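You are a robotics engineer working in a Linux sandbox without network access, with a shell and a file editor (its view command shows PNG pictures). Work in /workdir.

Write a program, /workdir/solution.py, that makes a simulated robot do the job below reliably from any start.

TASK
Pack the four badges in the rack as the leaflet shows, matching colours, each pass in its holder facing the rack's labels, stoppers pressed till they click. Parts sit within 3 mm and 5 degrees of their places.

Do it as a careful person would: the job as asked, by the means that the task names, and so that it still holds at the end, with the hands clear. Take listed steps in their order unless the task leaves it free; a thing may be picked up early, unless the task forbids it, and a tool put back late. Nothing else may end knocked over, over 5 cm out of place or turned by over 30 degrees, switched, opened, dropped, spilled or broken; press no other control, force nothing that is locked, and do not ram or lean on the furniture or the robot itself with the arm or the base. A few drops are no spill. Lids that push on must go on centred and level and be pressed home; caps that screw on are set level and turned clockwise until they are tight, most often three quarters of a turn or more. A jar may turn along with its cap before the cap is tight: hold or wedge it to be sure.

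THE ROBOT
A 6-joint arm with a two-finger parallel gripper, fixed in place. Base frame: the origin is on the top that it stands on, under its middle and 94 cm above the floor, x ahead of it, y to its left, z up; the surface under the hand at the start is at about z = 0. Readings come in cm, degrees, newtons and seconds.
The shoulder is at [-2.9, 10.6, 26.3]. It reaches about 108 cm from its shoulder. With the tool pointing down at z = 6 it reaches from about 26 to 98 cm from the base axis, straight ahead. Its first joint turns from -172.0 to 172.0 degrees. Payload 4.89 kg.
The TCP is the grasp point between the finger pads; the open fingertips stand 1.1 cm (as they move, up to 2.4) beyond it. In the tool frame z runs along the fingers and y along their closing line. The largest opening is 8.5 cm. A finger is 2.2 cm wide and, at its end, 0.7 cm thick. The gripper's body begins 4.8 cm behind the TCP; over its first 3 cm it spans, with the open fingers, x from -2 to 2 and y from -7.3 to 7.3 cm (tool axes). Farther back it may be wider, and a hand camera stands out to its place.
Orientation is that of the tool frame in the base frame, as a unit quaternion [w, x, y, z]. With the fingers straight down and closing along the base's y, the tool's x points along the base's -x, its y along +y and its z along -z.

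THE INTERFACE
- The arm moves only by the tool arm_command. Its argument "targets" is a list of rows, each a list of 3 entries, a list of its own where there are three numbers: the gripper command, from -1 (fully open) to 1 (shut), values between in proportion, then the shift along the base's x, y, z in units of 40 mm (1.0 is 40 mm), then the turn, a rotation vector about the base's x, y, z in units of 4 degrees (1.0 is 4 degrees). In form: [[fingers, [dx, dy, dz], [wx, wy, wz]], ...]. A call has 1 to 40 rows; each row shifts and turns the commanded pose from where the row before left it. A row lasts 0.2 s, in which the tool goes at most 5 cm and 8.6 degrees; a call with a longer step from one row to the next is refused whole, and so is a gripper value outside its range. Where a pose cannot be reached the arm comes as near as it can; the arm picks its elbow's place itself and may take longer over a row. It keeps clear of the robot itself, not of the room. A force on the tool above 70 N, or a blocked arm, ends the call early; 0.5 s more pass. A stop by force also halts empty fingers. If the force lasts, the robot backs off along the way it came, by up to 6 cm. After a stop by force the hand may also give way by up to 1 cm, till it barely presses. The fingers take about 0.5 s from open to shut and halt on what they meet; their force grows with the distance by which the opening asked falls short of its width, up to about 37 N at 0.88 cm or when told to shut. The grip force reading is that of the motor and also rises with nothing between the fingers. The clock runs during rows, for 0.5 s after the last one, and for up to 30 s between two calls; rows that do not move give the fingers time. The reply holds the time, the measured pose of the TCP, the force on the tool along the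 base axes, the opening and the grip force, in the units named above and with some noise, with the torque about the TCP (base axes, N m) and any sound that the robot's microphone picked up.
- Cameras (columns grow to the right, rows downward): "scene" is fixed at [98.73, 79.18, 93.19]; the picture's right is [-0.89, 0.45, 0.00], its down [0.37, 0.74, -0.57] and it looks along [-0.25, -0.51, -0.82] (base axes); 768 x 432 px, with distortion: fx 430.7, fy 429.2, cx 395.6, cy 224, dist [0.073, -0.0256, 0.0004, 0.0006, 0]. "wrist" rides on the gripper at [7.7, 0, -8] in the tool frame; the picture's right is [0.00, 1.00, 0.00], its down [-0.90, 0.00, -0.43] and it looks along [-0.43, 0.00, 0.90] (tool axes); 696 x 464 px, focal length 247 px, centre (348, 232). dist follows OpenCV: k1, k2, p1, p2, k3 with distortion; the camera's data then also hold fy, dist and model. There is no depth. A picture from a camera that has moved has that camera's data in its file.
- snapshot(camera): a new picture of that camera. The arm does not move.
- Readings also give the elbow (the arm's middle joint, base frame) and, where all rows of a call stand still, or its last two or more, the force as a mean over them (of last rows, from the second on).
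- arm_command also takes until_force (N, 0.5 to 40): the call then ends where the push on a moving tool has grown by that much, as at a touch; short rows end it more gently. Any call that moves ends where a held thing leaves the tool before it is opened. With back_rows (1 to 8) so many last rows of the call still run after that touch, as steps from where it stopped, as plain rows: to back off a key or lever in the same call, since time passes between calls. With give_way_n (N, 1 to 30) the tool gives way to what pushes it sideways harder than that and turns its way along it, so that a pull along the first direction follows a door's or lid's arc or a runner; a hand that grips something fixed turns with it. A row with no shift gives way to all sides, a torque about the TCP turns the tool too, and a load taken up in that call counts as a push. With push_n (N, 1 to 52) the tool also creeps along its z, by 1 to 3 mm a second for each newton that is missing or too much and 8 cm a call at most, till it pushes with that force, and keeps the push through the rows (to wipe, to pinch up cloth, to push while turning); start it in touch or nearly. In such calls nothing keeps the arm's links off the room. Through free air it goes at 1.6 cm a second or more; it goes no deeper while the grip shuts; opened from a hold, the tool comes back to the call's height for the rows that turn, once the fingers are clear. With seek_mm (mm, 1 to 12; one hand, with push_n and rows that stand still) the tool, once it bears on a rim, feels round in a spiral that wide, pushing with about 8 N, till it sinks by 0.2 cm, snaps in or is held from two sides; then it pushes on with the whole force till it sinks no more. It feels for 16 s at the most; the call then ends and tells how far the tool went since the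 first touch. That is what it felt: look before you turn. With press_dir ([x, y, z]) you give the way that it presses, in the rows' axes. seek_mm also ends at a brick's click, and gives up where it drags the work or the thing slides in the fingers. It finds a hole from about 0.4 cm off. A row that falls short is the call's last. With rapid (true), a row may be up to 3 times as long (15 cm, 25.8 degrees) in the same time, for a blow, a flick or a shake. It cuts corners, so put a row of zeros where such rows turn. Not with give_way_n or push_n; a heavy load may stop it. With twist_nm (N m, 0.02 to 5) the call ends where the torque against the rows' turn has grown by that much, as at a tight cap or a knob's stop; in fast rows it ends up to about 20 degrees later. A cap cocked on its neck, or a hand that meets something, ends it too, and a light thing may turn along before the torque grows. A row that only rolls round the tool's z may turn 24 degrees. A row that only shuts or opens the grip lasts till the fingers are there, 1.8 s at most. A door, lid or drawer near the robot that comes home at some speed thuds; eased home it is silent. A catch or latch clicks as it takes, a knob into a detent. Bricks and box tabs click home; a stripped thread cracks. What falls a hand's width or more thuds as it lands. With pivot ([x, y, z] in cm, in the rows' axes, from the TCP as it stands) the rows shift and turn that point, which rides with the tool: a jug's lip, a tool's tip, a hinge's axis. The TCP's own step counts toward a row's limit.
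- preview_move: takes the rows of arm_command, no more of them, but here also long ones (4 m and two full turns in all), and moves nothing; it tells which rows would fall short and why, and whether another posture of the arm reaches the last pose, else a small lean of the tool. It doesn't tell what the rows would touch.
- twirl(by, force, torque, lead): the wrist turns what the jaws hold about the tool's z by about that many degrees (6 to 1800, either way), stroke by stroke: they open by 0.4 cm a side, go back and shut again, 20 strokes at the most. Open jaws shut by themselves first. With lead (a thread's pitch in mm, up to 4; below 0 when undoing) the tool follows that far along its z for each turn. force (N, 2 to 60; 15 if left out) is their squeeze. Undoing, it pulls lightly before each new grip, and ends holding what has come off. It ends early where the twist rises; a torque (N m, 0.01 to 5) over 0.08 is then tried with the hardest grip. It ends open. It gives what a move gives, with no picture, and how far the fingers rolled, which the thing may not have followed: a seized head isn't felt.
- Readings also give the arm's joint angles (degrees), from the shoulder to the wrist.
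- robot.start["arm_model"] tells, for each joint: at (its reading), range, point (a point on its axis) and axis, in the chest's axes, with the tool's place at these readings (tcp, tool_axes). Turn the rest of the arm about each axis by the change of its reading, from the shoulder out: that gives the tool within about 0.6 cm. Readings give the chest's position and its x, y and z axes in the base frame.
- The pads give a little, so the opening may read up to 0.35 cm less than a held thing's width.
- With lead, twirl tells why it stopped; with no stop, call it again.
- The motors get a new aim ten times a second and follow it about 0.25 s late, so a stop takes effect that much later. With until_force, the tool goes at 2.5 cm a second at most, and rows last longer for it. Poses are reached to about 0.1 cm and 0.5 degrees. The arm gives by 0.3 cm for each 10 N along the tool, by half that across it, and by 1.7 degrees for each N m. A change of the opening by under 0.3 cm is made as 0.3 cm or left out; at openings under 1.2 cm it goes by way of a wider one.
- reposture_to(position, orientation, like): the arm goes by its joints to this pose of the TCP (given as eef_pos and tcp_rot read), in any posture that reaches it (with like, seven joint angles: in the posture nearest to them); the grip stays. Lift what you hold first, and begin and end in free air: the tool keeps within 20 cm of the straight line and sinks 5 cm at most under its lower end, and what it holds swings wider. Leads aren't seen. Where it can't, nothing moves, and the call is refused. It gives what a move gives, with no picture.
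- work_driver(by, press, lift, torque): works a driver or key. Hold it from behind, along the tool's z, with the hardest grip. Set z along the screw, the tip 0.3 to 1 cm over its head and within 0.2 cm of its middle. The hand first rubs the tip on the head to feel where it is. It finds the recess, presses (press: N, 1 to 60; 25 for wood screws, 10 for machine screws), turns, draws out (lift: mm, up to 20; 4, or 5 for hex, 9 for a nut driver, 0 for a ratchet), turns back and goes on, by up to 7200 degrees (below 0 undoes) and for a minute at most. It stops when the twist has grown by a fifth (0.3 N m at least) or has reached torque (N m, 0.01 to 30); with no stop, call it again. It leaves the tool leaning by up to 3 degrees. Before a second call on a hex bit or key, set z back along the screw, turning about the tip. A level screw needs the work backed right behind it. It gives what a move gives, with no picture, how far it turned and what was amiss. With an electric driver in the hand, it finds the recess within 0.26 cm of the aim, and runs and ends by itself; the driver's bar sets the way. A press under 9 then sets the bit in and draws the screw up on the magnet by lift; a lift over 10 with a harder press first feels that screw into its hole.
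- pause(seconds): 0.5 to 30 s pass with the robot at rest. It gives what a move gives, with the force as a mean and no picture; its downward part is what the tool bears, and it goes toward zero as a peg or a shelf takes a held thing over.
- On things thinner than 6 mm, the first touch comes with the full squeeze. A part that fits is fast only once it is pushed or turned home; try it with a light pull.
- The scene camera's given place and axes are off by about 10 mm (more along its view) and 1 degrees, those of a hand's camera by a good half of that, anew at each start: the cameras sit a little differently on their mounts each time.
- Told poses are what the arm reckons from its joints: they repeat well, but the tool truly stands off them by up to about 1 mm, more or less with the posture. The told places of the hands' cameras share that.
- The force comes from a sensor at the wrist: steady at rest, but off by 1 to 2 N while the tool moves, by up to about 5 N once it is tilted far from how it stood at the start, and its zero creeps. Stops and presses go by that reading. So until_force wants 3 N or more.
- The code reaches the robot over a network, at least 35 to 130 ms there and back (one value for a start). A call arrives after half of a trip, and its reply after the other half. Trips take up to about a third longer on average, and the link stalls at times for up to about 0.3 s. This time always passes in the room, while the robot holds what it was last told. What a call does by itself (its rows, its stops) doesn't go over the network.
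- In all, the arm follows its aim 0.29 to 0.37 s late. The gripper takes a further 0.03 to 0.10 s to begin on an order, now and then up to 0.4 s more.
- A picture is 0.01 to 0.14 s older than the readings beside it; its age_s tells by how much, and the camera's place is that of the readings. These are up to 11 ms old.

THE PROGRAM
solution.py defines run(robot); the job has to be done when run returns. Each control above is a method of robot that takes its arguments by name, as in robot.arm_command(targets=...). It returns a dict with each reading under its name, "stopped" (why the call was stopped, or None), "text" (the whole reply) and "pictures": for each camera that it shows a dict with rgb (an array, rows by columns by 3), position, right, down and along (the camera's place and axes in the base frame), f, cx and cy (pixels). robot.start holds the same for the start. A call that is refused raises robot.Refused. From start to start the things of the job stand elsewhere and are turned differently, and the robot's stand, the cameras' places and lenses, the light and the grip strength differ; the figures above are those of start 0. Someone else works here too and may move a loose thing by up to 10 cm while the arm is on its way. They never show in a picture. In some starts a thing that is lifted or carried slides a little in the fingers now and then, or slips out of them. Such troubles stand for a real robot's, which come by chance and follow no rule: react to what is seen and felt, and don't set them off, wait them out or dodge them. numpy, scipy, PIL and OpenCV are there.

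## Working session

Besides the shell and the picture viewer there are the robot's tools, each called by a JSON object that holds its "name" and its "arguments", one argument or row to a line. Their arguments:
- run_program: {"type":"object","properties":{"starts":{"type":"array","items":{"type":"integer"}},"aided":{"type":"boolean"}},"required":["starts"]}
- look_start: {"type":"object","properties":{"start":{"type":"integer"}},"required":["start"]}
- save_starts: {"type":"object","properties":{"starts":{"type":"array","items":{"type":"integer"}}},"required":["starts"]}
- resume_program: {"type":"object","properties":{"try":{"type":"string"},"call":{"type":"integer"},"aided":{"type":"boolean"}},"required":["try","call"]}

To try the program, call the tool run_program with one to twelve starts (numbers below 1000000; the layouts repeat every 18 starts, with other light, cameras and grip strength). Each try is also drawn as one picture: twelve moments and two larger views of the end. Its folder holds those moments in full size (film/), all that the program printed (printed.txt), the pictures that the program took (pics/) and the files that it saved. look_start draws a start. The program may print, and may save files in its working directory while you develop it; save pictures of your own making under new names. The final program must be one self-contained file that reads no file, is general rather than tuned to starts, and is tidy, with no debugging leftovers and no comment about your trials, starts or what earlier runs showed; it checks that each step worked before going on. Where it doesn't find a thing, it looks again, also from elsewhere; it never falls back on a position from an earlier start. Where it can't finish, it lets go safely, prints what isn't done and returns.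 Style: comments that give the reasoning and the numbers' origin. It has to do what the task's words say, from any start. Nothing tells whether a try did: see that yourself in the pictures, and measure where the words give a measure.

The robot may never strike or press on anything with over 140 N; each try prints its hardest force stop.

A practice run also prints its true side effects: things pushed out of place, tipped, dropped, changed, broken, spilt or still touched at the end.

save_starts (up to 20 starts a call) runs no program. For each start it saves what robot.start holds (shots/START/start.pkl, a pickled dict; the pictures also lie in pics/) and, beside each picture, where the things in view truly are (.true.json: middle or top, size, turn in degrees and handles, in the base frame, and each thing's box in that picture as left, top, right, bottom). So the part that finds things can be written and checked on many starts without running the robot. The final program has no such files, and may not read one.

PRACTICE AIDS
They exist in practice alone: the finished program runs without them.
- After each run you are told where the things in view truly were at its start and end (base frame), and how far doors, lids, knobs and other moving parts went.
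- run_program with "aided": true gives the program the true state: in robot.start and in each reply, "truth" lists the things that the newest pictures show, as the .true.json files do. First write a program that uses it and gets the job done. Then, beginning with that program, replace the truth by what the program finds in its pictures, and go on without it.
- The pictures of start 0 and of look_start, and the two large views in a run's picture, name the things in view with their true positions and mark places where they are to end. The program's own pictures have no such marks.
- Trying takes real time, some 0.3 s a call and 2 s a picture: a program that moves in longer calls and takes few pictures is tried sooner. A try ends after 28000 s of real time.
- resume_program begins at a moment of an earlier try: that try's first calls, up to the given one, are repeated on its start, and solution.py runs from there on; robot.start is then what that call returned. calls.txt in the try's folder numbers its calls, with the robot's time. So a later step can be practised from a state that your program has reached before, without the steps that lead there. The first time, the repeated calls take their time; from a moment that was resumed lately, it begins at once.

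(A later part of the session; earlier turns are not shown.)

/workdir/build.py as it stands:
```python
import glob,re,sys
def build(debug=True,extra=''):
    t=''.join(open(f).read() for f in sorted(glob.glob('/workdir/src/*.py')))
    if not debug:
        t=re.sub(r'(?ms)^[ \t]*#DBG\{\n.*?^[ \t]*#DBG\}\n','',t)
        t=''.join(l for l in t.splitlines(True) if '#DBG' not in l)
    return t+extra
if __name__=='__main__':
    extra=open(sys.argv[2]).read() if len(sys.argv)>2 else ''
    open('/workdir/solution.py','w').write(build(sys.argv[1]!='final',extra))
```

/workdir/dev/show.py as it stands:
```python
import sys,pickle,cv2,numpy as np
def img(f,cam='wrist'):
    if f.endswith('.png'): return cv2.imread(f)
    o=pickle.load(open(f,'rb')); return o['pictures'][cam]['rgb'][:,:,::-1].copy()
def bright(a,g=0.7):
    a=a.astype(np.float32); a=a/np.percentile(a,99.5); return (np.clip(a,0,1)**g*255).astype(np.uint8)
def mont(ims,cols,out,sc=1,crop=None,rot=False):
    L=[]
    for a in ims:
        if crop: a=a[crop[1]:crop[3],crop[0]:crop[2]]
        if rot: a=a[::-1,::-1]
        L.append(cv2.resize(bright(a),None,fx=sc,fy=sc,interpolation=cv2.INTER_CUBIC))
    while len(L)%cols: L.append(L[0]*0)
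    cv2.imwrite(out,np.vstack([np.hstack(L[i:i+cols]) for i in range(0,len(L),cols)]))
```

```bash
cd /workdir; cat src/f_kit.py
```

```text
# ------------------------------------------------------------------------- finding the kit

# log(red / green), log(blue / green) and log lightness against the table, as the wrist camera shows them.
COLOURS = {"orange": (0.55, -0.8, -0.95), "black": (0.12, -0.15, -1.35),
           "blue": (-0.25, 0.35, -0.95), "green": (-0.25, -0.4, -1.0)}
# For each coloured kind: the patch that shows its colour, lines that cross a mark on one face only,
# and the spread along them that parts the marked face from the plain one (below 0: the back is marked).
# A pass's front goes from white to its band (over 0.2 against under 0.07); a holder's back has a clip
# (over 0.11 against under 0.06).
MARKS = {PASS: (patch(2.0, 0.1, 7.0, 7.9), patch(1.8, 0.1, 4.7, 7.7).swapaxes(0, 1), 0.14),
         BUNDLE: (patch(2.8, 0.6, 3.2, 4.8), patch(1.4, 0.2, 6.6, 8.6), -0.08)}


def hue(tints):
    """One colour from several views of a patch, in the terms of COLOURS."""
    red, green, blue = np.average([colour for _, colour in tints], 0, [weight for weight, _ in tints])
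    return np.array([red - green, blue - green, (red + green + blue) / 3])


def name_colours(hues, names):
    """Gives each hue another of the names."""
    cost = [[np.sum((h - COLOURS[name]) ** 2) for name in names] for h in hues]
    return [names[k] for k in linear_sum_assignment(cost)[1]]


class Stand:
    """A stand, and the parts still in it as {slot: (colour, turn of the part's front)}."""

    def __init__(self, kind, pose):
        self.kind, self.pose = kind, pose
        self.parts = {slot: (None, 0) for slot in kind.slots}
        self.studied = False
        self.home = None                # where it stood before it was pulled nearer

    def part(self, slot):
        return self.pose @ shift(*slot, 1.0) @ turn(z=self.parts[slot][1])


class Kit:
    """What is known of the things on the table, and the looks that find it out."""

    def __init__(self, arm):
        self.arm, self.rack, self.leaflet = arm, None, None
        self.stands, self.stoppers = {}, []
        self.labels = []                # each pocket's colour
        self.packed = [0] * 4           # how many of the four steps are done at each pocket

    def things(self, *without, sight=False):
        """All known things but the named ones, as (pose, blocks) that bar the arm or else the sight."""
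        things = {}
        if self.rack is not None:
            things["rack"] = self.rack, RACK.blocks if sight else [RACK.blocks[0], block(0, 0, 20.5, 1.75, 0, 4)]
            things.update({k: (self.rack, [self.badge(k)]) for k in range(4) if self.packed[k]})
        if self.leaflet is not None:
            things["board"] = self.leaflet @ LEAFLET_LEAN, [block(0, -0.2, 21.8, 0.4, 0, 30.2)]
            things["prop"] = self.leaflet, [block(0, -10, 15, 10, 0, 1), block(0, -13, 11, 6, 0, 9)]
        for kind, stand in self.stands.items():
            things[kind] = stand.pose, kind.stand.blocks if sight else [block(0, 0, *kind.base, 0, kind.top)]
            half_x, half_y, height = kind.size
            for slot in stand.parts:
                things[kind, slot] = stand.part(slot), kind.opaque if sight else [block(0, 0, half_x, half_y + 0.4, 0, height)]
        for k, pose in enumerate(self.stoppers):
            things[STOPPER, k] = pose, [STOPPER.body]
        return [thing for name, thing in things.items() if name not in without]

    def room(self, *without):
        return Room(self.things(*without))

    def hiders(self, *without):
        return self.things(*without, sight=True)

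    def stand_hiders(self, stand):
        """What would hide a stand at a pose: the other things, and the parts that move with it."""
        kind = stand.kind
        others = self.hiders(kind, *((kind, slot) for slot in stand.parts))
        return lambda pose: others + [(pose @ shift(*slot, 1.0), kind.opaque) for slot in stand.parts]

    def rack_hiders(self, held):
        others = self.hiders("rack", *range(4)) + held
        return lambda pose: others + [(pose, [self.badge(k) for k in range(4) if self.packed[k]])]

    def badge(self, k):
        return block(POCKET_X[k], 0, *SLEEVE.size[:2], 0, RIM + 1.2 * (self.packed[k] > 3))

    def on_table(self, points):
        """Whether the points lie among the things, and so on the table, whose edges are not known."""
        corners = [apply(pose, corners_of(*b)) for pose, blocks in self.things("board") for b in blocks]
        hull = cv2.convexHull(np.vstack(corners + [np.zeros((1, 3))])[:, :2].astype(np.float32))
        return all(cv2.pointPolygonTest(hull, p[:2].tolist(), True) > -0.5 for p in points)

    def look_at(self, point, azimuth, slant, distance=28, span=(0, 0, 0)):
        """A view of the point from about this side and slant, as a list; empty if the arm can't get it.

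        It also takes in the places that lie span to either side of the point.
        """
        arm, room = self.arm, self.room()
        outward = np.degrees(np.arctan2(point[1], point[0] - SHOULDER[0]))
        leans = sorted(itertools.product((0, -20, 20, -40, -60), (0, -25, 25)), key=np.linalg.norm)
        for aside, extra in itertools.product((0, -20, 20, -40, 40), (0, 8)):
            eye = point + apply(turn(z=azimuth + aside) @ turn(y=slant), UP * (distance + extra))
            for ahead, across in leans:
                tools = [turn(z=outward) @ turn(across, ahead) @ turn(z=yaw) @ DOWN for yaw in range(0, 360, 20)]
                for tool in sorted(tools, key=lambda tool: gap(tool, arm.pose)[1]):
                    tool[:3, 3] = eye - apply(tool, arm.mount.true[:3, 3])
                    x, y, z = apply(inv(tool @ arm.mount.true), point + np.outer((0, -1, 1), span)).T
                    # The point has to show above the fingers, with room round it.
                    if (abs(x[0]) < 0.7 * z[0] and -0.5 * z[0] < y[0] < -0.22 * z[0] and tool[2, 3] > 15
                            and (abs(x) < 1.3 * z).all() and (abs(y + 0.35 * z) < 0.4 * z).all()
                            and room.admits([tool], 8.5, 2) and arm.route(tool, room)):
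                        arm.travel(tool, room)
                        return [arm.look()]
        return []

    def look_over(self, pose):
        """A view from nearly straight above, leaning to the robot's side."""
        return self.look_at(pose[:3, 3], np.degrees(np.arctan2(-pose[1, 3], -pose[0, 3])), 10, 34)

    def sweep(self, radius, height, azimuths):
        """Views along an arc high over the table, with the pictures' long side pointing outward."""
        views = []
        for azimuth in sorted(azimuths, reverse=bool(self.arm.pose[1, 3] > 0)):
            self.arm.travel(flat(*SHOULDER[:2], azimuth) @ shift(radius, 0, height) @ turn(z=-90) @ DOWN, self.room())
            views.append(self.arm.look())
        return views

    def roll_views(self, point, height):
        """Four views from one place over the point.  Only the last joint turns, so that the arm's
        own error, which changes with its posture, is the same in all of them."""
        room, joints = self.room(), None
        outward = np.degrees(np.arctan2(point[1], point[0] - SHOULDER[0]))
        rolls = np.array([-135, -45, 45, 135]) * (1 if self.arm.joints[5] < 0 else -1)
        for level in range(height, 45, 3):
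            joints = perch(flat(*point[:2], outward) @ DOWN, level)
            tools = [forward([*joints[:5], roll])[0] for roll in rolls] if joints is not None else []
            if tools and all(room.admits([tool], 8.5, 2) for tool in tools):
                return [self.arm.travel(tool, room) or self.arm.look() for tool in tools]
        return []

    def explore(self):
        """Finds the rack, calibrates the camera on it, and finds everything else."""
        arm = self.arm
        # Nothing is known yet, so the hand goes straight up and stays above the leaflet, 26 cm high.
        arm.rise(max(45 - arm.pose[2, 3], 0), step=4)
        _TAG[0] = 'survey'  #DBG
        views = self.sweep(52, 58, range(-90, 91, 30))
        rack = rough_rack(views)
        if rack is None:
            views += self.sweep(66, 45, range(-125, 126, 25))
            rack = rough_rack(views)
        if rack is None:
            raise Trouble("the rack was not found")
        _TAG[0] = 'high'  #DBG
        high = self.roll_views(rack[:3, 3], 32)
        views += high
        fit = calibrate(views, rack, 4)
        self.rack = fit.pose
        log('high calibration', xyy(self.rack), fit.support, arm.mount.true[:3, 3])  #DBG
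        self.read_labels(views)
        self.find_leaflet(views)
        for kind in (SLEEVE, BUNDLE, PASS):
            if not self.find_stand(kind, views, self.rack, 60):
                views += self.sweep(66, 45, range(-125, 126, 25))
                if not self.find_stand(kind, views, self.rack, 90):
                    raise Trouble(f"the stand of the {kind.name}s was not found")
        # The inserts need the camera right to 0.05 cm at close range, so it is calibrated again there.
        _TAG[0] = 'low'  #DBG
        ends = sorted((apply(self.rack, (x, 0, 0)) for x in (-7, 7)), key=np.linalg.norm)
        low = self.roll_views(ends[0], 17)
        fit = Fit(low + high, RACK, self.rack, CALIBRATION, (4, 3, 2, 2), self.hiders("rack"))
        log('low calibration', xyy(fit.pose), fit.support, arm.mount.true[:3, 3])  #DBG
        if fit.support < FOUND:
            raise Trouble("the camera could not be calibrated")
        self.rack = fit.pose
        views += low
        self.find_leaflet(views)
        self.spot_stoppers(views, self.rack, 65)
        for pose in self.stoppers: tcheck('stopper', 'stopper', pose, 1.7)  #DBG

    def read_labels(self, views):
        """Turns the rack's frame so that y points to the labels, and reads their colours."""
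        hiders, sides = self.hiders(), []
        for rack in (self.rack, self.rack @ turn(z=180)):
            tints = [tint(views, rack @ shift(x), filled([block(0, 2.55, 3.6, 0.3, 1.25, 1.25)], 0.3), UP, hiders)
                     + tint(views, rack @ shift(x), patch(3.6, 1.8, 1.9, 3.4), (0, 1, 0), hiders) for x in POCKET_X]
            seen = [hue(t) for t in tints if t]
            sides.append((np.std(seen, 0).sum() if len(seen) > 1 else 0, rack, seen))
        spread, self.rack, seen = max(sides, key=lambda side: side[0])
        log('labels', [round(float(s[0]), 2) for s in sides], np.array(seen))  #DBG
        if spread < 0.4 or len(seen) < 4:   # plain wood spreads by 0.15, the labels by about 1
            if len(views) > 30:
                raise Trouble("the rack's labels were not found")
            return self.read_labels(views + [view for yaw in (-90, 90) for x in (-10, 10) for view in self.look_at(
                apply(self.rack, (x, 0, 0)), yaw_of(self.rack) + yaw, 25, 36)])
        self.labels = name_colours(seen, list(COLOURS))

    def find_leaflet(self, views):
        """The leaflet stands behind the rack, and is found only so that the arm keeps off it."""
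        for centre, radius, yaws in ((apply(self.rack, (0, -32, 0)), 22, yaw_of(self.rack) + np.arange(-27, 28, 1.5)),
                                     (self.rack[:3, 3], 70, np.arange(0, 360, 2))):
            fits = [Fit(views, LEAFLET, pose, (2, 2, 0, 0, 0, 3), (6, 4, 3, 2),
                        [(pose @ LEAFLET_LEAN, [block(0, -0.3, 20, 0.2, 1, 29)])])
                    for _, pose in search(views, LEAFLET, centre, radius, yaws, 5, cell=0.5)]
            best = max(fits, key=lambda fit: fit.support)
            log('leaflet', xyy(inv(self.rack) @ best.pose), [round(float(f.support), 2) for f in fits])  #DBG
            if best.support > 0.25:
                self.leaflet = best.pose
                return
        raise Trouble("the leaflet, which the arm has to keep off, was not found")

    def find_stand(self, kind, views, near, radius):
        """Puts a stand at its likeliest place where no other wooden thing is; returns whether there was one."""
        others = Room([(self.rack, [block(0, 0, 21.2, 3.2, 0, 4)])] + [
            (s.pose, [block(0, 0, *k.base, 0, 4)]) for k, s in self.stands.items() if k is not kind])
        for score, pose in search(views, kind.stand, near[:2, 3], radius, range(0, 180, 4), 60, 0.5, wooden=True):
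            if score > 0.3 and others.distance(apply(pose, kind.stand.points) * (1, 1, 0) + 2 * UP).min() > -1:
                log('stand', kind.name, xyy(pose), score)  #DBG
                stand = self.stands.setdefault(kind, Stand(kind, pose))
                stand.pose = pose if (inv(stand.pose) @ pose)[0, 0] > 0 else pose @ turn(z=180)
                return True
        return False

    def study(self, kind):
        """Looks at a stand from both sides for its exact place and its parts' colours and fronts.

        Returns how far it stands from where it was thought to be.
        """
        stand = self.stands[kind]
        _TAG[0] = 'study ' + kind.name  #DBG
        before, views = stand.pose, []
        for slant, distance in ((30, 28), (42, 34), (20, 44)):  # 30 degrees sees well over the nearer row
            for side in (-90, 90):
                views += self.look_at(apply(stand.pose, (0, 0, 5)), yaw_of(stand.pose) + side, slant, distance)
            if not self.find_stand(kind, views, before, 14):
                continue
            fit = locate(views, kind.stand, stand.pose, 2.5, 4, self.stand_hiders(stand))
            stand.pose = fit.pose
            log('studied', kind.name, xyy(fit.pose), fit.support, len(views))  #DBG
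            unread = kind in MARKS and any(colour is None for colour, _ in stand.parts.values())
            if fit.support > SURE and (not unread or self.read_parts(stand, views)):
                break
        else:
            raise Trouble(f"the {kind.name}s in their stand could not be made out")
        if stand.home is not None and gap(before, stand.pose)[0] > 2:
            stand.home = stand.pose @ inv(before) @ stand.home  # someone else has moved it
        stand.studied = True
        for slot in stand.parts: tcheck(str(stand.parts[slot]), kind.name, stand.part(slot), kind.size[2])  #DBG
        return gap(before, stand.pose)[0]

    def study_rack(self):
        """Looks at the whole rack from both sides.  Returns how far it stands from where it was thought to be."""
        _TAG[0] = 'study rack'  #DBG
        views = []
        for side in (-90, 90):
            views += self.look_at(self.rack[:3, 3], yaw_of(self.rack) + side, 12, 42, span=32 * self.rack[:3, 0])
        hiders = self.rack_hiders([])
        fit = locate(views, RACK, locate(views, RACK, self.rack, *FAR, hiders).pose, *NEAR, hiders)
        log('! studied rack', xyy(inv(self.rack) @ fit.pose), fit.support, len(views))  #DBG
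        if fit.support < FOUND:
            raise Trouble("the rack was not found again")
        moved, self.rack = gap(self.rack, fit.pose)[0], fit.pose
        return moved

    def read_parts(self, stand, views):
        """Finds each part's colour and front.  Returns whether the views showed them well enough."""
        coloured, lines, limit = MARKS[stand.kind]
        tints, votes = [], []
        for slot in stand.parts:
            hiders = self.hiders((stand.kind, slot))
            faces = {front: stand.pose @ shift(*slot, 1.0) @ turn(z=90 - 90 * front) for front in (1, -1)}
            tints.append([t for face in faces.values() for t in tint(views, face, coloured, (0, 1, 0), hiders)])
            votes.append(sum(weight * front * np.sign(limit) * np.clip(2 * np.log(spread / abs(limit)), -1, 1)
                             for front, face in faces.items() for weight, spread in pattern(views, face, lines, hiders)))
        # A part whose own faces tell little is taken to face as the others in its stand do.
        log('votes', np.array(votes, float))  #DBG
        votes = np.array(votes) + 0.25 * sum(votes)
        if not all(tints) or np.abs(votes).min() < 0.4:
            return False
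        wanted = [c for c, done in zip(self.labels, self.packed) if done == STEPS.index(stand.kind)]
        log('hues', np.array([hue(t) for t in tints]), 'votes', votes)  #DBG
        for slot, colour, vote in zip(list(stand.parts), name_colours([hue(t) for t in tints], wanted), votes):
            stand.parts[slot] = colour, 0 if vote > 0 else 180
        return True

    def spot_stoppers(self, views, near, radius):
        """Adds the stoppers within the radius that are not known yet, the surest first."""
        hiders, taken = self.hiders(), self.room()
        top = filled([block(0, 0, 3.6, 0.6, 1.7, 1.7)], 0.6)
        found = []
        for score, pose in search(views, STOPPER_HEAD, near[:2, 3], radius, range(0, 180, 5), 30, 0.35, hiders=hiders):
            fit = Fit(views, STOPPER_HEAD, pose, hiders=hiders)
            tints = tint(views, fit.pose, top, UP, hiders)
            if fit.support > 0.4: log('  stopper?', xyy(fit.pose), score, fit.support, hue(tints) if tints else None)  #DBG
            # A stopper's top is white, at least as light as the table, and lies inside no other thing.
            if (fit.support > SURE and tints and np.abs(hue(tints)[:2]).max() < 0.15 and hue(tints)[2] > -0.1
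                    and taken.distance(apply(fit.pose, top)).min() > 0):
                found.append((score + fit.support, fit.pose))
        for _, pose in sorted(found, key=lambda f: -f[0]):
            if (len(self.stoppers) < sum(done < 4 for done in self.packed)
                    and self.room().distance(apply(pose, top)).min() > 0):
                self.stoppers.append(pose)

    def seek_stoppers(self):
        """Looks for a missing stopper: from high up again, then more closely all round the rack."""
        _TAG[0] = 'seek'  #DBG
        self.spot_stoppers(self.sweep(60, 50, range(-100, 101, 25)), self.rack, 75)
        for y, x in itertools.product((-20, 10), (0, 30, -30, 55, -55)):
            if not self.stoppers:
                spot = self.rack @ shift(x, y)
                self.spot_stoppers(self.look_over(spot), spot, 24)
        if not self.stoppers:
            raise Trouble("a stopper was not found")
```

```bash
cd /workdir; cat src/g_pack.py
```

```text
# -------------------------------------------------------------------------------- packing

CARRY = 26.5                            # a part's top over its pocket: the tallest clears the sleeves, the camera sees the rack
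# Where to try, in cm along and across the pocket, as long as a part lands on a rim.
FEEL = [(0, 0), (0, 0), (0.3, 0), (-0.3, 0), (0, 0.2), (0, -0.2), (0.6, 0), (-0.6, 0), (1.0, 0), (-1.0, 0)]


class Packer:
    def __init__(self, robot):
        self.arm = Arm(robot)
        self.kit = Kit(self.arm)
        self.grasp = None               # the tool's pose in the frame of the thing that it holds
        self.origin = None              # where that thing was taken from

    def pocket(self, k, turned):
        return self.kit.rack @ shift(POCKET_X[k]) @ turn(z=turned)

    def plan(self, kind, pose, name, pockets, most):
        """(grasp, pocket, turn) with the least lean that serves both to take a part and to put it in."""
        room, hold = self.kit.room(name), kind.hold
        heights = (1.2 if kind is SLEEVE else RIM + hold.depth - hold.top, CARRY - hold.top)
        for pair in itertools.batched(grasps(hold, most), 2):
            options = []
            for grasp in pair:
                if room.admits([raised(pose @ grasp, z) for z in (0, 2, 4, max(hold.top + 2, 6))], hold.opening):
                    roll = inverse(pose @ grasp)[5]
                    for k, turned in itertools.product(pockets, (0,) if kind in MARKS else (0, 180)):
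                        tools = [self.pocket(k, turned) @ shift(z=z) @ grasp for z in heights]
                        if self.kit.room(name, k).admits(tools, hold.opening):
                            # The far pockets come first, since the arm would have to lean over the near ones.
                            way = abs(self.arm.joints[5] - roll) + abs(roll - inverse(tools[0])[5])
                            options.append((-reach_of(tools[0]) // 3, way, (grasp, k, turned)))
            if options:
                return min(options, key=lambda option: option[:2])[2]
        return None

    def hover(self, pose, grasp, hold):
        """Brings the open hand just over a grasp and takes a picture there."""
        _TAG[0] = 'hover'  #DBG
        self.arm.grip(hold.opening)
        self.arm.travel(raised(pose @ grasp, hold.depth + 3), self.kit.room())
        return self.arm.look()

    def take(self, pose, grasp, hold, slack):
        """Goes down on a thing and grips it; gives it up again if the width isn't right."""
        arm, tool = self.arm, pose @ grasp
        arm.straight(raised(tool, hold.depth + 2.5))
        arrived = arm.straight(tool, step=0.3, until_force=5)
        if arrived:
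            arm.grip(0)
        if not arrived or abs(arm.opening - hold.width) > min(slack, hold.width * 0.6):
            felt = f"the grip read {arm.opening} cm" if arrived else "the fingers landed on something"
            self.let_go(hold)
            raise Trouble(felt)
        # The pads line the thing up between them; in their plane it stays as it stood.
        move, spin = step_between(np.eye(4), inv(tool) @ arm.pose)
        self.grasp, arm.held = grasp @ shift(move[0], 0, move[2]) @ turn(y=spin[1]), arm.opening
        self.origin = pose

    def lift(self, kind):
        arm = self.arm
        _TAG[0] = 'gripped ' + kind.name; self.arm.look(); _HELD[:] = kind.name, self.grasp, kind.size[2]; tcheck('gripped', kind.name, self.arm.pose @ inv(self.grasp), kind.size[2])  #DBG
        arm.load = apply(inv(self.grasp), filled([kind.body], 2.5))
        if not arm.rise(max(kind.size[2] + 2, 6), step=1.5):
            raise Trouble(f"stopped while lifting: {arm.reply['stopped']}")

    def let_go(self, hold):
        _HELD[:] = []  #DBG
        self.arm.grip(hold.opening if hold.width > 1 else 1.6)
        self.arm.rise(hold.depth + 3)

    def bring(self, kind, k, turned):
        """Carries the held part over its pocket, and sees that the rack is still there."""
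        arm, kit = self.arm, self.kit
        half_x, half_y, height = kind.size
        moved = np.inf
        for _ in range(4):
            arm.travel(self.pocket(k, turned) @ shift(z=CARRY - height) @ self.grasp, kit.room())
            if moved < 1:
                return self.pocket(k, turned)
            held = [(arm.pose @ inv(self.grasp), [block(0, 0, half_x, half_y + 0.2, -0.5, height)])]
            _TAG[0] = 'over pocket'  #DBG
            seen = confirm(arm.look(), RACK, kit.rack, kit.rack_hiders(held))
            tcheck('carried', kind.name, arm.pose @ inv(self.grasp), height)  #DBG
            if seen is not None:
                kit.rack = seen
                return self.pocket(k, turned)
            moved = kit.study_rack()
        raise Trouble("the rack does not stay in its place")

    def put(self, place, x, y, z, step=0.5, force=6):
        """Moves the held part's foot to a spot in the place's frame, or to a touch; returns the height it got to."""
        self.arm.straight(place @ shift(x, y, z) @ self.grasp, step, until_force=force)
        log('   foot', (x, y, z), apply(inv(place) @ self.arm.pose @ inv(self.grasp), (0, 0, 0)))  #DBG
        return (self.arm.pose @ inv(self.grasp))[2, 3]

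    def enter(self, place, y, rim, depth, firm=4):
        """Lowers the held part past a rim, feeling round if it lands on it; returns the x that worked."""
        for attempt, (dx, dy) in enumerate(FEEL):
            if self.put(place, dx, y + dy, rim + 2.0) > rim + 2.5:
                raise Trouble("something is in the way over the pocket")
            foot = self.put(place, dx, y + dy, rim - depth, 0.15, force=4)
            if rim - depth + 0.15 <= foot < rim - 0.15:     # in the rim's chamfer, which will centre it
                foot = self.put(place, dx, y + dy, rim - depth - 0.3, 0.15, force=firm)
            if foot < rim - depth + 0.15:
                return dx
            self.arm.rise(1.2)
            if attempt == 0:
                self.gauge(place, rim)
        raise Trouble("the part would not go in")

    def gauge(self, place, rim):
        """Sets the held part down on the rim's front wall, to feel how far it has slid in the fingers."""
        self.put(place, 0, 0.9, rim + 2.0)
        foot = self.put(place, 0, 0.9, rim - 0.4, 0.15, force=4)
        log('! gauge', foot - rim)  #DBG
        if foot > rim + 0.1:
            self.grasp = raised(self.grasp, foot - rim)
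        self.arm.rise(1.0)

    def insert_sleeve(self, place):
        x = self.enter(place, 0, 4.0, 1.0, firm=15)
        if not 0.9 < self.put(place, x / 2, 0, 0.4, 0.2, force=12) < 3.0:
            raise Trouble("the sleeve did not come down on its pocket's floor")

    def insert_bundle(self, place):
        # The gripped plate lies 0.1 behind the bundle's middle.
        x = self.enter(place, -0.1, RIM, 1.0)
        foot = RIM + 0.25 + BUNDLE.hold.depth - BUNDLE.hold.top
        if self.put(place, x, -0.1, foot, 0.4, force=5) > foot + 0.3:
            raise Trouble("the bundle stuck in its sleeve")

    def insert_pass(self, place):
        """The holder's slot is 0.18 wide and the holder has 0.25 of play, so the slot can't be aimed
        at.  The pass goes down in front of the holder's plate, backs up to it and follows it in."""
        self.enter(place, 0.45, RIM, 2.0)
        for x in (0, 0.25, -0.25, 0.5, -0.5, 0.8, -0.8):
            self.put(place, x, 0.3, 10.6)
            self.put(place, x, -0.18, 10.6, 0.2)
            if self.put(place, x, -0.18, 8.6, 0.12, force=3.5) < 8.8:
                break
            self.put(place, x, -0.18, 10.6)
        else:
            raise Trouble("the pass did not find its holder's slot")
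        foot = RIM + 0.25 + PASS.hold.depth - PASS.hold.top
        self.put(place, x, 0.05, 8.3, 0.2, force=3.5)
        if self.put(place, x, 0.05, foot, 0.25, force=3.5) > foot + 0.3:
            raise Trouble("the pass stuck in its holder")
        # The holder may have landed 0.35 off the middle.  The pass, with 0.14 of play in it, shoves it back.
        for x in (0.12, -0.12, 0):
            self.put(place, x, 0.05, foot, 0.1, force=3.5)

    def insert_stopper(self, place):
        """Returns whether it clicked; that takes about 20 N."""
        self.enter(place, 0, RIM, 0.35, firm=10)
        self.arm.rise(-2.0, 0.12, until_force=28)
        return bool(self.arm.reply.get("heard"))

    def press(self, opening, height, force):
        """Lowers the empty fingertips to a height, or until they press with a force; returns how low they got."""
        def tips():
            return apply(arm.pose, [(x, 0, finger_tip(opening)) for x in (-1.1, 1.1)])[:, 2].min()

        arm = self.arm
        arm.grip(opening)
        start = arm.aim
        arm.rise(height - tips(), 0.25, until_force=force)
        reached = tips()
        log('   pressed', reached, arm.reply.get('heard'))  #DBG
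        arm.straight(start)
        return reached

    def install(self, kind, k, turned):
        """Puts the held part in at pocket k, lets go of it, and feels that it has gone all the way down."""
        insert = (self.insert_sleeve, self.insert_bundle, self.insert_pass, self.insert_stopper)[STEPS.index(kind)]
        for tries_left in (2, 1, 0):
            place = self.bring(kind, k, turned)
            try:
                clicked = insert(place)
                break
            except Trouble as trouble:
                log('! insert', trouble)  #DBG
                if self.arm.held:
                    self.arm.rise(CARRY - kind.size[2] - (self.arm.pose @ inv(self.grasp))[2, 3], step=1)
                if not (self.arm.held and tries_left):
                    raise
                self.kit.study_rack()
        self.let_go(kind.hold)
        self.kit.packed[k] += 1
        if kind is STOPPER:
            excess = 0 if clicked else self.press(0, RIM - 0.5, 30) - RIM - 1.1
        else:                           # half open, the fingertips bear on a sleeve's walls; shut, they fit between
            excess = (self.press(1.2, RIM - 0.6, 12) if kind is SLEEVE else self.press(0, RIM - 0.5, 6)) - RIM
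        _TAG[0] = 'placed ' + kind.name; self.arm.look(); tcheck(f'placed {bool(clicked)}', kind.name, place @ shift(z={SLEEVE: 1.2, BUNDLE: 1.5, PASS: 1.9, STOPPER: 12.2}[kind]), kind.size[2])  #DBG
        if excess > 0.3:
            raise Trouble(f"a {kind.name} stands {excess:.1f} cm too high")

    def pack_from(self, kind):
        """Takes one more part from its stand to the rack."""
        kit, stand = self.kit, self.kit.stands[kind]
        if not stand.studied:
            kit.study(kind)
        open_pockets = [k for k in range(4) if kit.packed[k] == STEPS.index(kind)]

        def plan(slot, most):
            pockets = [k for k in open_pockets if stand.parts[slot][0] in (None, kit.labels[k])]
            return self.plan(kind, stand.part(slot), (kind, slot), pockets, most)

        slots = sorted(stand.parts, key=lambda slot: reach_of(stand.part(slot)))
        slot, chosen = next(((slot, found) for slot in slots if (found := plan(slot, 30))), (None, None))
        if not chosen:
            if len(slots) < 4 and any(self.pull_nearer(stand, lambda: all(plan(slot, most) for slot in slots[::-1]))
                                      for most in (20, 30)):
                return
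            slot, chosen = next(((slot, found) for slot in slots if (found := plan(slot, 55))), (None, None))
        if not chosen:
            raise Trouble(f"no {kind.name} is within reach")
        grasp, k, turned = chosen
        log('== take', kind.name, slot, stand.parts[slot], 'pocket', k, 'lean', np.degrees(np.arccos(-grasp[2, 2])))  #DBG
        self.take_at(stand, inv(stand.pose) @ stand.part(slot), grasp, kind.hold, 0.12)
        self.lift(kind)                 # a part that slips out here falls back into its slot
        del stand.parts[slot]
        self.install(kind, k, turned)

    def take_at(self, stand, where, grasp, hold, slack):
        """Takes a part of a stand, at a pose in the stand's frame, having seen that the stand is still there."""
        view = self.hover(stand.pose @ where, grasp, hold)
        seen = confirm(view, stand.kind.stand, stand.pose, self.kit.stand_hiders(stand))
        if seen is not None:
            stand.pose = seen
        elif self.kit.study(stand.kind) > 1:
            raise Trouble(f"the stand of the {stand.kind.name}s has been moved")
        else:
            self.hover(stand.pose @ where, grasp, hold)
        if hold is stand.kind.hold: tcheck('to take', stand.kind.name, stand.pose @ where, stand.kind.size[2])  #DBG
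        self.take(stand.pose @ where, grasp, hold, slack)

    def pull_nearer(self, stand, good):
        """Slides a stand the shortest free way to where good() holds.  Returns whether it did."""
        start = stand.pose
        inward = np.degrees(np.arctan2(*(SHOULDER - start[:3, 3])[1::-1]))
        moves = itertools.product(range(2, 19, 2), range(-60, 61, 20), range(-75, 76, 15))
        for length, bearing, spin in sorted(moves, key=lambda m: m[0] + abs(m[1]) / 60 + abs(m[2]) / 8):
            goal = shift(*apply(turn(z=inward + bearing), (length, 0, 0))) @ start @ turn(z=spin)
            if self.slides_freely(stand, goal):
                stand.pose = goal
                fine = good()
                stand.pose = start
                if fine and self.slide(stand, goal):
                    stand.home = start if stand.home is None else stand.home
                    return True
        return False

    def slides_freely(self, stand, goal):
        kind = stand.kind
        room = self.kit.room(kind, *((kind, slot) for slot in stand.parts))
        rim = filled([block(0, 0, *kind.base, 1.5, 1.5)], 1.5)
        gaps = [room.distance(apply(between(stand.pose, goal, t), rim)).min() for t in np.linspace(0, 1, 9)]
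        return min(gaps) > min(1.0, gaps[0] - 0.1) and self.kit.on_table(apply(goal, corners_of(*block(0, 0, 3, 3, 0, 0))))

    def slide(self, stand, goal):
        """Slides a stand by an empty slot's wall.  Returns False if there is no such grip."""
        kind, start = stand.kind, stand.pose
        rooms = []
        for stand.pose in (goal, between(start, goal, 0.5), start):
            rooms.append((stand.pose, self.kit.room(kind)))
        for grasp, (x, y) in itertools.product(grasps(kind.handle, 50), set(kind.slots) - set(stand.parts)):
            grasp = shift(x, y + np.sign(y) * kind.handle_offset) @ grasp
            if (all(room.admits([pose @ grasp, raised(pose @ grasp, 4.5)], kind.handle.opening) for pose, room in rooms)
                    and abs(inverse(start @ grasp)[5] - inverse(goal @ grasp)[5]) < 120):
                break
        else:
            return False
        log('== slide', kind.name, xyy(inv(start) @ goal), (x, y), 'lean', np.degrees(np.arccos(-grasp[2, 2])))  #DBG
        self.take_at(stand, np.eye(4), grasp, kind.handle, 0.3)
        rows = 1 + int(max(np.divide(gap(stand.pose, goal), (0.5, 2))))
        self.arm.follow([between(stand.pose, goal, (k + 1) / rows) @ self.grasp for k in range(rows)], until_force=12)
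        reached = self.arm.pose @ inv(self.grasp)
        stand.pose = flat(*reached[:2, 3], yaw_of(reached))
        log('! slid', xyy(inv(goal) @ reached), self.arm.reply['stopped'] and 'stopped')  #DBG
        self.arm.grip(kind.handle.opening)
        self.let_go(kind.handle)
        return True

    def pack_stopper(self):
        """Takes one more stopper to the rack; the farthest pocket, which is the hardest to serve, has first pick."""
        kit = self.kit
        if not kit.stoppers:
            kit.seek_stoppers()
        pockets = sorted((k for k in range(4) if kit.packed[k] == 3), key=lambda k: -reach_of(self.pocket(k, 0)))
        plans = ((n, self.plan(STOPPER, pose, (STOPPER, n), [k], most))
                 for k in pockets for most in (0, 10, 20, 35) for n, pose in enumerate(kit.stoppers))
        n, chosen = next((plan for plan in plans if plan[1]), (0, None))
        if not chosen:
            return self.fetch_stopper(n, pockets[0])
        grasp, k, turned = chosen
        log('== take stopper', xyy(kit.stoppers[n]), 'pocket', k, 'lean', np.degrees(np.arccos(-grasp[2, 2])))  #DBG
        self.take_stopper(n, grasp, STOPPER.hold, 0.12)
        self.install(STOPPER, k, turned)

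    def take_stopper(self, n, grasp, hold, slack):
        kit = self.kit
        view = self.hover(kit.stoppers[n], grasp, hold)
        pose = kit.stoppers.pop(n)
        fit = locate([view], STOPPER_HEAD, pose, 1.5, 10, lambda _: kit.hiders(), wooden=False)
        log('stopper check', xyy(inv(pose) @ fit.pose), fit.support)  #DBG
        try:
            if fit.support < FOUND:
                raise Trouble("a stopper is not where it was")
            tcheck('to take', 'stopper', fit.pose, 1.7)  #DBG
            self.take(fit.pose, grasp, hold, slack)
            self.lift(STOPPER)
        except Trouble:
            if not self.arm.held:
                kit.spot_stoppers(kit.look_over(pose), pose, 14)
            raise

    def far_grasp(self, n):
        """The best of all grips on a stopper, skew and off-centre ones too: (merit, grasp, hold)."""
        pose, room, best = self.kit.stoppers[n], self.kit.room((STOPPER, n)), (-1.2, None, None)
        for x, skew in itertools.product((0, -2, 2, -3.5, 3.5), (0, -15, 15, -30, 30)):
            hold = STOPPER.hold._replace(opening=4.0 + abs(skew) / 13)
            for grasp in grasps(hold, 55):
                grasp = shift(x) @ turn(z=skew) @ grasp
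                if room.admits([pose @ grasp, raised(pose @ grasp, 6)], hold.opening, best[0]):
                    merit = min(room.clearance(inverse(pose @ grasp), hold.opening), 0.75)
                    merit -= abs(skew) / 400 + abs(x) / 40 + (1 + grasp[2, 2]) / 3
                    best = max(best, (merit, grasp, hold), key=lambda b: b[0])
        return best

    def fetch_stopper(self, n, k):
        """Takes a stopper that lies far off or hemmed in by any grip, and lays it where pocket k can be served."""
        kit, pose, room = self.kit, self.kit.stoppers[n], self.kit.room((STOPPER, n))
        _, grasp, hold = self.far_grasp(n)
        if grasp is None:
            raise Trouble("a stopper lies out of reach")
        spots = [apply(kit.rack, (x, y, 0)) for x in range(-40, 41, 4) for y in range(-40, 21, 4)]
        for spot, yaw in itertools.product(sorted(spots, key=lambda s: np.linalg.norm(s - pose[:3, 3])), range(0, 360, 45)):
            goal = flat(*spot[:2], yaw_of(pose) + yaw)
            around = apply(goal, filled([block(0, 0, 6, 4, 3, 3)], 2))
            if (room.distance(around).min() > 2.9 and kit.on_table(around)
                    and room.admits([goal @ grasp, raised(goal @ grasp, 6)], hold.opening, 0.5)
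                    and room.admits([raised(goal, z) @ next(grasps(STOPPER.hold, 0)) for z in (1.5, 12)], 8.5, 1.5)
                    and self.plan(STOPPER, goal, (STOPPER, n), [k], 35)):
                break
        else:
            raise Trouble("there is no free place to lay a stopper")
        log('== fetch stopper', xyy(pose), 'to', xyy(goal), xyy(grasp), 'lean', np.degrees(np.arccos(-grasp[2, 2])), _)  #DBG
        self.take_stopper(n, grasp, hold, 1.2)
        self.arm.travel(raised(goal @ self.grasp, 5), kit.room())
        self.put(goal, 0, 0, -0.2, 0.3, force=4)
        self.let_go(hold)
        kit.spot_stoppers(kit.look_over(goal), goal, 8)

    def advance(self):
        kit = self.kit
        kind = STEPS[min(kit.packed)]
        away = [s for s in kit.stands.values() if s.home is not None and not s.parts]
        if away:
            if not away[0].studied:
                kit.study(away[0].kind)
            self.slide(away[0], away[0].home)
            away[0].home = None
        elif kind is STOPPER:
            self.pack_stopper()
        else:
            self.pack_from(kind)

    def run(self):
        self.kit.explore()
        tries = collections.Counter()
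        while min(self.kit.packed) < 4:
            tries[sum(self.kit.packed)] += 1
            if max(tries.values()) > 8:
                raise Trouble("too many tries at one part")
            try:
                self.advance()
            except Trouble as trouble:
                _HELD[:] = []; log('! setback', trouble); _TAG[0] = 'setback'; self.arm.look(); log('! truth', [(t['name'][:12], t['centre'], t['tilt']) for t in _TRUTH[0] or [] if t['tilt'] > 4])  #DBG
                if self.arm.held:
                    raise
                print("Setback:", trouble)


def run(robot):
    packer = Packer(robot)
    _P[0] = packer  #DBG
    try:
        packer.run()
    except Trouble as trouble:
        log('TROUBLE', trouble)  #DBG
        _TAG[0] = 'trouble'; packer.arm.look(); log('! truth', [(t['name'][:12], t['centre'], t['tilt']) for t in _TRUTH[0] or [] if t['tilt'] > 4])  #DBG
        print("Not done:", trouble)
    log('cpu', time.process_time())  #DBG
```

```bash
cd /workdir; cat dev/lib.py dev/sim.py dev/lg.py dev/top.py; ls dev; ls runs | tail -20; ls runs/028_start14 | head -30
```

```text
import sys,pickle,json,glob,time
sys.path.insert(0,'/workdir'); sys.path.insert(0,'/workdir/dev')
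import build
exec(compile(build.build(),'sol','exec'))
from show import bright,mont,img
np.set_printoptions(precision=2,suppress=True,linewidth=200)
def start(s): return pickle.load(open(f'/workdir/shots/{s}/start.pkl','rb'))
def truth(s): return json.load(open(f'/workdir/shots/{s}/pics/000_scene.true.json'))['things']
def ldv(f,m,w=None):
    o=pickle.load(open(f,'rb')); return View(o['pictures']['wrist'],o.get('width',8.5) if w is None else w,m)
def draw(v,items,sc=2,crop=None,hiders=(),mask=False):
    im=cv2.resize(bright(v.rgb[:,:,::-1]),None,fx=sc,fy=sc,interpolation=cv2.INTER_CUBIC)
    for shape,pose in items:
        P=apply(pose,shape.points); P=P[v.shows(P,[(pose,shape.blocks),*hiders])]
        for q in (v.project(P)+0.5)*sc-0.5: cv2.circle(im,(int(round(q[0]*16)),int(round(q[1]*16))),14,(255,0,255),-1,cv2.LINE_AA,4)
    if mask:
        c,_=cv2.findContours(cv2.resize(v.free,None,fx=sc,fy=sc,interpolation=0),cv2.RETR_LIST,cv2.CHAIN_APPROX_SIMPLE); cv2.drawContours(im,c,-1,(0,255,0),1)
    if crop: im=im[int(crop[1]*sc):int(crop[3]*sc),int(crop[0]*sc):int(crop[2]*sc)]
    return im
def sheet(ims,cols,out='/workdir/v/a.png'):
    ims=list(ims)
    while len(ims)%cols: ims.append(ims[0]*0)
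    cv2.imwrite(out,np.vstack([np.hstack(ims[i:i+cols]) for i in range(0,len(ims),cols)]))
def xyy(T): return np.array([T[0,3],T[1,3],yaw_of(T)])
def mount4():
    m=Mount(start(4)); _a=np.radians(25.45)
    m.true=m.told@turn(-0.259,0.655,0.139); m.true[:3,3]+=[-0.517,-0.179,-0.78]; m.margin=4; return m
def lv(f,m):
    o=pickle.load(open(f,'rb')); p=dict(o['picture']); p['rgb']=cv2.imdecode(p['rgb'],1)
    v=View(p,o['width'],m); v.truth=o['truth']; v.tag=o['tag']; v.saved=o['mount']; v.state=o.get('state'); return v
def views(d,m): return [lv(f,m) for f in sorted(glob.glob(f'/workdir/{d}/v[0-9]*.pkl'))]
def dm(m): 
    e=inv(m.told)@m.true; return np.r_[e[:3,3],Rotation.from_matrix(e[:3,:3]).as_rotvec(degrees=True)]
def tparts(T,kind):
    out=[]
    for t in T:
        k=[k for k in ('stopper','sleeve','bundle','pass') if k in t['name']][0]
        if k==kind: out.append(shift(t['centre'][0],t['centre'][1],t['foot_top_z'][0])@turn(z=t['yaw']+180))
    return out
def tstand(s,kind):
    T=tparts(truth(s),kind); c=T[0].copy(); c[:3,3]=np.mean([t[:3,3] for t in T],0); c[2,3]=0; return c
def err(a,b):
    e=xyy(inv(b)@a); e[2]=(e[2]+90)%180-90; return e

class NoArm: pass
def kit_of(v):
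    s=v.state; k=Kit(NoArm()); k.arm.mount=v.mount; k.rack,k.leaflet,k.stoppers,k.packed,k.labels=s['rack'],s['leaflet'],s['stoppers'],s['packed'],s['labels']
    for K in STEPS[:3]:
        if K.name in s['stands']: k.stands[K]=Stand(K,s['stands'][K.name][0]); k.stands[K].parts=s['stands'][K.name][1]
    return k
def run_views(d):
    s=int(d.split('start')[1]); f=sorted(glob.glob(f'/workdir/runs/{d}/v[0-9]*.pkl')); m=Mount(start(s%18)); V=[lv(x,m) for x in f]
    m.true=V[-1].saved; m.margin=5; return V
# dry run of the planning alone, with a kinematic mock robot and the true layout
from lib import *
import faulthandler; faulthandler.dump_traceback_later(25,exit=True)
import os; os.makedirs('/tmp/dry',exist_ok=True); C=pickle.load(open('/workdir/dev/cal2.pkl','rb')); os.chdir('/tmp/dry')
G=globals(); LINES=[]
def log(*a):
    if isinstance(a[0],str) and a[0].startswith(('==','TROUBLE','! setback','! studied')): LINES.append(' '.join(str(np.round(x,0).tolist() if isinstance(x,(np.ndarray,np.floating)) else x) for x in a))
class Mock:
    def __init__(s,n):
        s.start=start(n); s.r=dict(s.start); s.T=shift(*s.r['eef_pos'])@DOWN; s.rows=0; s.width=None
    def arm_command(s,targets,**kw):
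        if kw.get('until_force')==12 and len(targets)>8 and targets[0][1][2]<-0.03 and s.width: targets=targets[:-5]
        for g,d,w in targets:
            assert np.linalg.norm(d)*4<5 and np.linalg.norm(w)*4<8.6,(d,w)
            p=s.T[:3,3]+np.array(d)*4; s.T=turn(*np.array(w)*4)@s.T; s.T[:3,3]=p; s.rows+=1
            q=inverse(s.T); assert q is not None,s.T
        x,y,z,w=Rotation.from_matrix(s.T[:3,:3]).as_quat()
        s.r=dict(s.r,eef_pos=s.T[:3,3].tolist(),tcp_rot=[w,x,y,z],width=max((1-g)*4.25,s.width or 0),stopped=None,heard='snap'); s.r['joint angles']=np.insert(q,2,0)
        return s.r
class FakeFit:
    def __init__(s,v,shape,pose,*a,**k): s.pose=pose; s.support=1
Fit=FakeFit; search=lambda v,sh,c,r,yaws,*a,**k:[(1,flat(c[0],c[1],np.mean(yaws)))]
import lib; tparts=lib.tparts; lib.confirm=lambda v,sh,pose,*a,**k:(None if sh is RACK and len(LINES)<3 else pose); lib.locate=lambda v,sh,pose,*a,**k:FakeFit(v,sh,pose); lib.in_hand=lambda a:None; lib.Fit=Fit; lib.search=search; lib.log=log; lib.tcheck=lambda *a:None
Arm.look=lambda s:None
_take=Packer.take
def take(s,pose,grasp,hold,*a,**k): s.arm.robot.width=hold.width; _take(s,pose,grasp,hold,*a,**k)
Packer.take=take
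_lg=Packer.let_go
def let_go(s,h): s.arm.robot.width=0; _lg(s,h)
Packer.let_go=let_go
Kit.spot_stoppers=lambda s,v,near,r:s.stoppers.append(near)
for n in map(int,sys.argv[1:]) if sys.argv[1:] else range(18):
    def explore(k):
        k.arm.straight(raised(k.arm.pose,45-k.arm.pose[2,3]),step=4); k.sweep(52,58,range(-90,91,30)); a=k.roll_views(C[n][1][:3,3],32); h=k.arm.pose[2,3]
        _,k.rack,k.leaflet=C[n]; k.labels=list(COLOURS); k.stoppers=[flat(*xyy(p)) for p in tparts(truth(n),'stopper')]
        for K in STEPS[:3]: k.stands[K]=Stand(K,tstand(n,K.name))
        for K,cs in ((PASS,'black orange green blue'),(BUNDLE,'blue green orange black')): k.stands[K].parts={sl:(c,0) for sl,c in zip(K.slots,cs.split())}
        ends=sorted((apply(k.rack,(x,0,0)) for x in (-7,7)),key=np.linalg.norm); b=k.roll_views(ends[0],17)
        if len(a)+len(b)<8 or h>32.5 or k.arm.pose[2,3]>17.5: LINES.append(f'== rolls {len(a)} {h:.0f} {len(b)} {k.arm.pose[2,3]:.0f}')
    def study(k,K):
        st=k.stands[K]; v=sum((k.look_at(apply(st.pose,(0,0,5)),yaw_of(st.pose)+y,30) for y in (-90,90)),[])
        st.studied=True
        if len(v)<2: LINES.append(f'== study {K.name} {len(v)}')
    Kit.explore=explore; lib.tparts=lambda *a:(tparts(*a) if len(a)>1 else [(dict(centre=(0,0,0)),np.eye(4))]); Kit.study=study; LINES.clear(); r=Mock(n); t0=time.time(); run(r)
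    print(n,r.rows,f'{time.time()-t0:.0f}s',*[l[3:].replace('take ','').replace('pocket ','p').replace('.0','').replace(', ',',').replace('lean ','L').replace('bundle','B').replace('sleeve','S') for l in LINES if not (l.endswith('lean 0.0') and 'take' in l)],sep='|',flush=True)
import sys,re,glob
# compact log: one line per part
d=glob.glob(f'/workdir/runs/{sys.argv[1]}*')
for dd in sorted(d):
  print('#',dd.split('/')[-1]); out=''
  for l in open(dd+'/log.txt'):
    l=l.strip().replace(', ',',').replace('-0.0,','0,').replace('0.0,','0,').replace(',0.0]',',0]').replace(',-0.0]',',0]')
    l=re.sub(r'(?<![0-9])0\.','.',l)
    m=re.match(r'TRUE (to take|gripped|carried|placed\w*( True| False)?|\S+) .* off (\S+) yaw (\S+) tilt (\S+)',l)
    if l.startswith('=='): out+='\n'+l[3:].replace('pocket ','p').replace('lean ','L').replace('take ','')
    elif m and m[1][0] in 'tgcp': out+=f' {m[1][0]}{"!" if m[2]==" True" else ""}{m[3]}{(float(m[4])+90)%180-90:.1f}'+(f'T{m[5]}' if m[5] not in '01' else '')
    elif l.startswith(('check','stopper check')): out+=' S'+l.split()[-1][:3]
    elif l.startswith('foot'): out+='.'
    elif l.startswith(('TROUBLE','hues','studied','labels','low cal','!')): out+='\n'+l
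  print(out)
from lib import *
C=pickle.load(open('/workdir/dev/cal2.pkl','rb'))
ims=[]
for n in map(int,sys.argv[1:]):
    im=np.full((600,420,3),255,np.uint8)
    px=lambda p:np.round(np.c_[(p[:,0]+15)*3.3,(90-p[:,1])*3.3]).astype(np.int32)
    def rect(T,a,b,c): cv2.polylines(im,[px(apply(T,[(-a,-b,0),(a,-b,0),(a,b,0),(-a,b,0)]))],True,c,1,cv2.LINE_AA)
    _,rack,leaf=C[n]; rect(rack,21.2,3.2,(0,0,200)); rect(rack@shift(0,2.5),20,.3,(0,0,200)); rect(leaf@shift(0,-8),21,8,(0,150,0)); rect(shift(0,-4),15,18,(0,0,0))
    for K,c in zip(STEPS,((200,0,0),(200,0,200),(0,150,200))):
        T=tstand(n,K.name); rect(T,*K.base,c)
        for sl in K.slots: rect(T@shift(*sl),K.size[0],K.size[1],c)
    for p in tparts(truth(n),'stopper'): rect(p,4.2,1.05,(90,90,90))
    for r in (80,90): cv2.circle(im,tuple(px(np.array([[6,0]]))[0].tolist()),int(r*3.3),(200,200,200),1)
    cv2.putText(im,str(n),(5,20),0,0.7,(0,0,0),2); ims.append(im)
sheet(ims,4)
arm0.py
c1.py
c2.py
c3.py
c4.py
c5.py
cal.pkl
cal2.pkl
eng.py
f1.py
f2.py
f3.py
f4.py
f5.py
f6.py
g1.py
g2.py
g3.py
geo.py
kin.py
l1.py
l2.py
layout.pkl
lg.py
lib.py
m1.py
m2.py
m3.py
m4.py
mv.py
p.py
r1.py
r2.py
rack.pkl
racks.pkl
s1.py
s10.py
s11.py
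s12.py
s13.py
s2.py
s3.py
s4.py
s5.py
s6.py
s7.py
s8.py
s9.py
show.py
sim.py
t1.py
t2.py
t3.py
t4.py
t5.py
t6.py
top.py
x1.py
x2.py
015_start9
016_start4
017_start4
018_start4
019_start4
020_start0
020_start1
020_start12
020_start6
021_start0
022_start0
023_start7
024_start7
025_start7
026_start7
027_start7
028_start14
028_start3
028_start5
028_start9
calls.txt
film
film.png
log.txt
pics
printed.txt
solution.py
v000.pkl
v001.pkl
v002.pkl
v003.pkl
v004.pkl
v005.pkl
v006.pkl
v007.pkl
v008.pkl
v009.pkl
v010.pkl
v011.pkl
v012.pkl
v013.pkl
v014.pkl
v015.pkl
v016.pkl
v017.pkl
v018.pkl
v019.pkl
v020.pkl
v021.pkl
v022.pkl
```

View /workdir/start0/pics/000_scene.png

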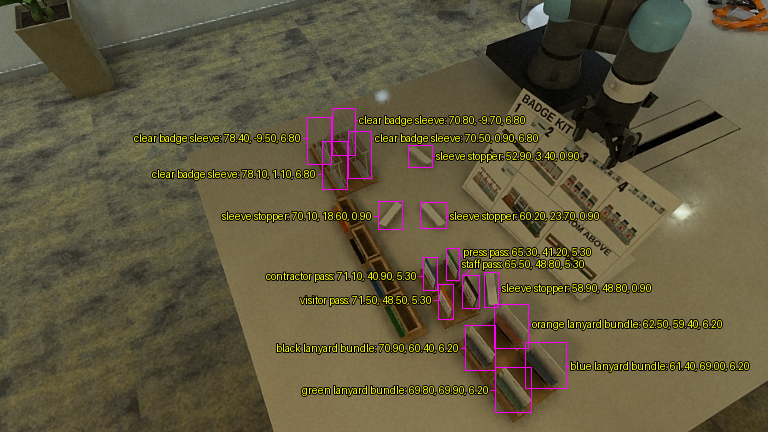

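```bash
cd /workdir/dev; python top.py 3 5 9 14 7 11 13 16; cd ..; python dev/lg.py 028_start9 | cut -c1-260; grep -n "look\|stand\|studied" runs/028_start9/log.txt | tail -30 | cut -c1-200
```

```text
# 028_start9

labels [.14,1.58] [[.75,-1.34,-1.05],[.24,-.32,-1.82],[-.48,.5,-.92],[-.63,-.79,-1.15]]
low calibration [81.34,-24.76,-134.75] .83 [7.65,-.2,-8.71]
studied sleeve [56.99,-51.26,63.95] .71 2
sleeve (5.3,3.8) (None,0) p3 L.0 S.71 t[-.02,-.06,0]0.0 g[-.07,.02,0]-0.2 S.72 c[-.03,-.03,-.02]0.0... p[.01,-.08,0]-0.1
sleeve (-5.3,3.8) (None,0) p2 L.0 S.76 t[-.01,-.03,0]0.0 g[-.01,.04,0]-0.1 S.75 c[.04,-.01,.01]-0.1... p[-.01,-.12,0]-0.2
sleeve (5.3,-3.8) (None,0) p1 L.0 S.79 t[-.06,-.07,0]0.1 g[-.06,-.04,0]0.0
! hand 177.4 26.0 [-.08,-.01,-.26] tilt 0 [14.6,26.2] w 2.08 S.73 c[-.08,-.01,-.26]-0.4... p[-.02,-.04,0]-0.3
sleeve (-5.3,-3.8) (None,0) p0 L.0 S.91 t[-.05,-.02,0]0.0 g[-.05,.03,0]0.4 S.75 c[-.01,-.07,.02]-0.3... p[.06,-.03,0]-0.3
studied bundle [104.98,1.21,63.37] .45 1
! setback the bundles in their stand could not be made out
! truth []
studied bundle [104.94,1.2,63.31] .41 1
! setback the bundles in their stand could not be made out
! truth []
studied bundle [104.91,1.21,63.37] .4 1
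! setback the bundles in their stand could not be made out
! truth []
studied bundle [104.95,1.23,63.33] .4 1
! setback the bundles in their stand could not be made out
! truth []
studied bundle [105.17,1.08,63.56] .39 1
! setback the bundles in their stand could not be made out
! truth []
studied bundle [104.62,-.44,67.17] .28 1
! setback the bundles in their stand could not be made out
! truth []
studied bundle [105.45,.92,63.46] .46 1
! setback the bundles in their stand could not be made out
! truth []
studied bundle [105.0,1.17,63.33] .43 1
! setback the bundles in their stand could not be made out
! truth []
TROUBLE too many tries at one part
! truth []
308:look 48 setback [87.94, 1.2, 37.66]
312:look 49 study bundle [91.36, -0.03, 20.54]
313:stand bundle [104.95, 1.23, 64.0] 0.32
314:studied bundle [105.17, 1.08, 63.56] 0.39 1
317:look 50 study bundle [84.4, 4.49, 20.83]
320:look 51 study bundle [88.11, 1.04, 37.64]
321:! setback the bundles in their stand could not be made out
322:look 52 setback [88.12, 1.04, 37.63]
326:look 53 study bundle [91.59, -0.23, 20.5]
327:stand bundle [103.67, 1.58, 64.0] 0.31
328:studied bundle [104.62, -0.44, 67.17] 0.28 1
331:look 54 study bundle [85.5, 0.83, 21.69]
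334:look 55 study bundle [89.57, -2.16, 37.6]
335:! setback the bundles in their stand could not be made out
336:look 56 setback [89.57, -2.16, 37.59]
340:look 57 study bundle [90.51, -2.55, 20.6]
341:stand bundle [103.62, 1.56, 64.0] 0.32
342:studied bundle [105.45, 0.92, 63.46] 0.46 1
345:look 58 study bundle [84.66, 4.36, 20.83]
348:look 59 study bundle [88.46, 0.93, 37.63]
349:! setback the bundles in their stand could not be made out
350:look 60 setback [88.46, 0.93, 37.62]
354:look 61 study bundle [91.83, -0.43, 20.54]
355:stand bundle [103.95, 1.42, 64.0] 0.33
356:studied bundle [105.0, 1.17, 63.33] 0.43 1
359:look 62 study bundle [84.29, 4.71, 20.88]
362:look 63 study bundle [87.95, 1.12, 37.61]
363:! setback the bundles in their stand could not be made out
364:look 64 setback [87.95, 1.11, 37.61]
367:look 65 trouble [87.95, 1.11, 37.61]
```

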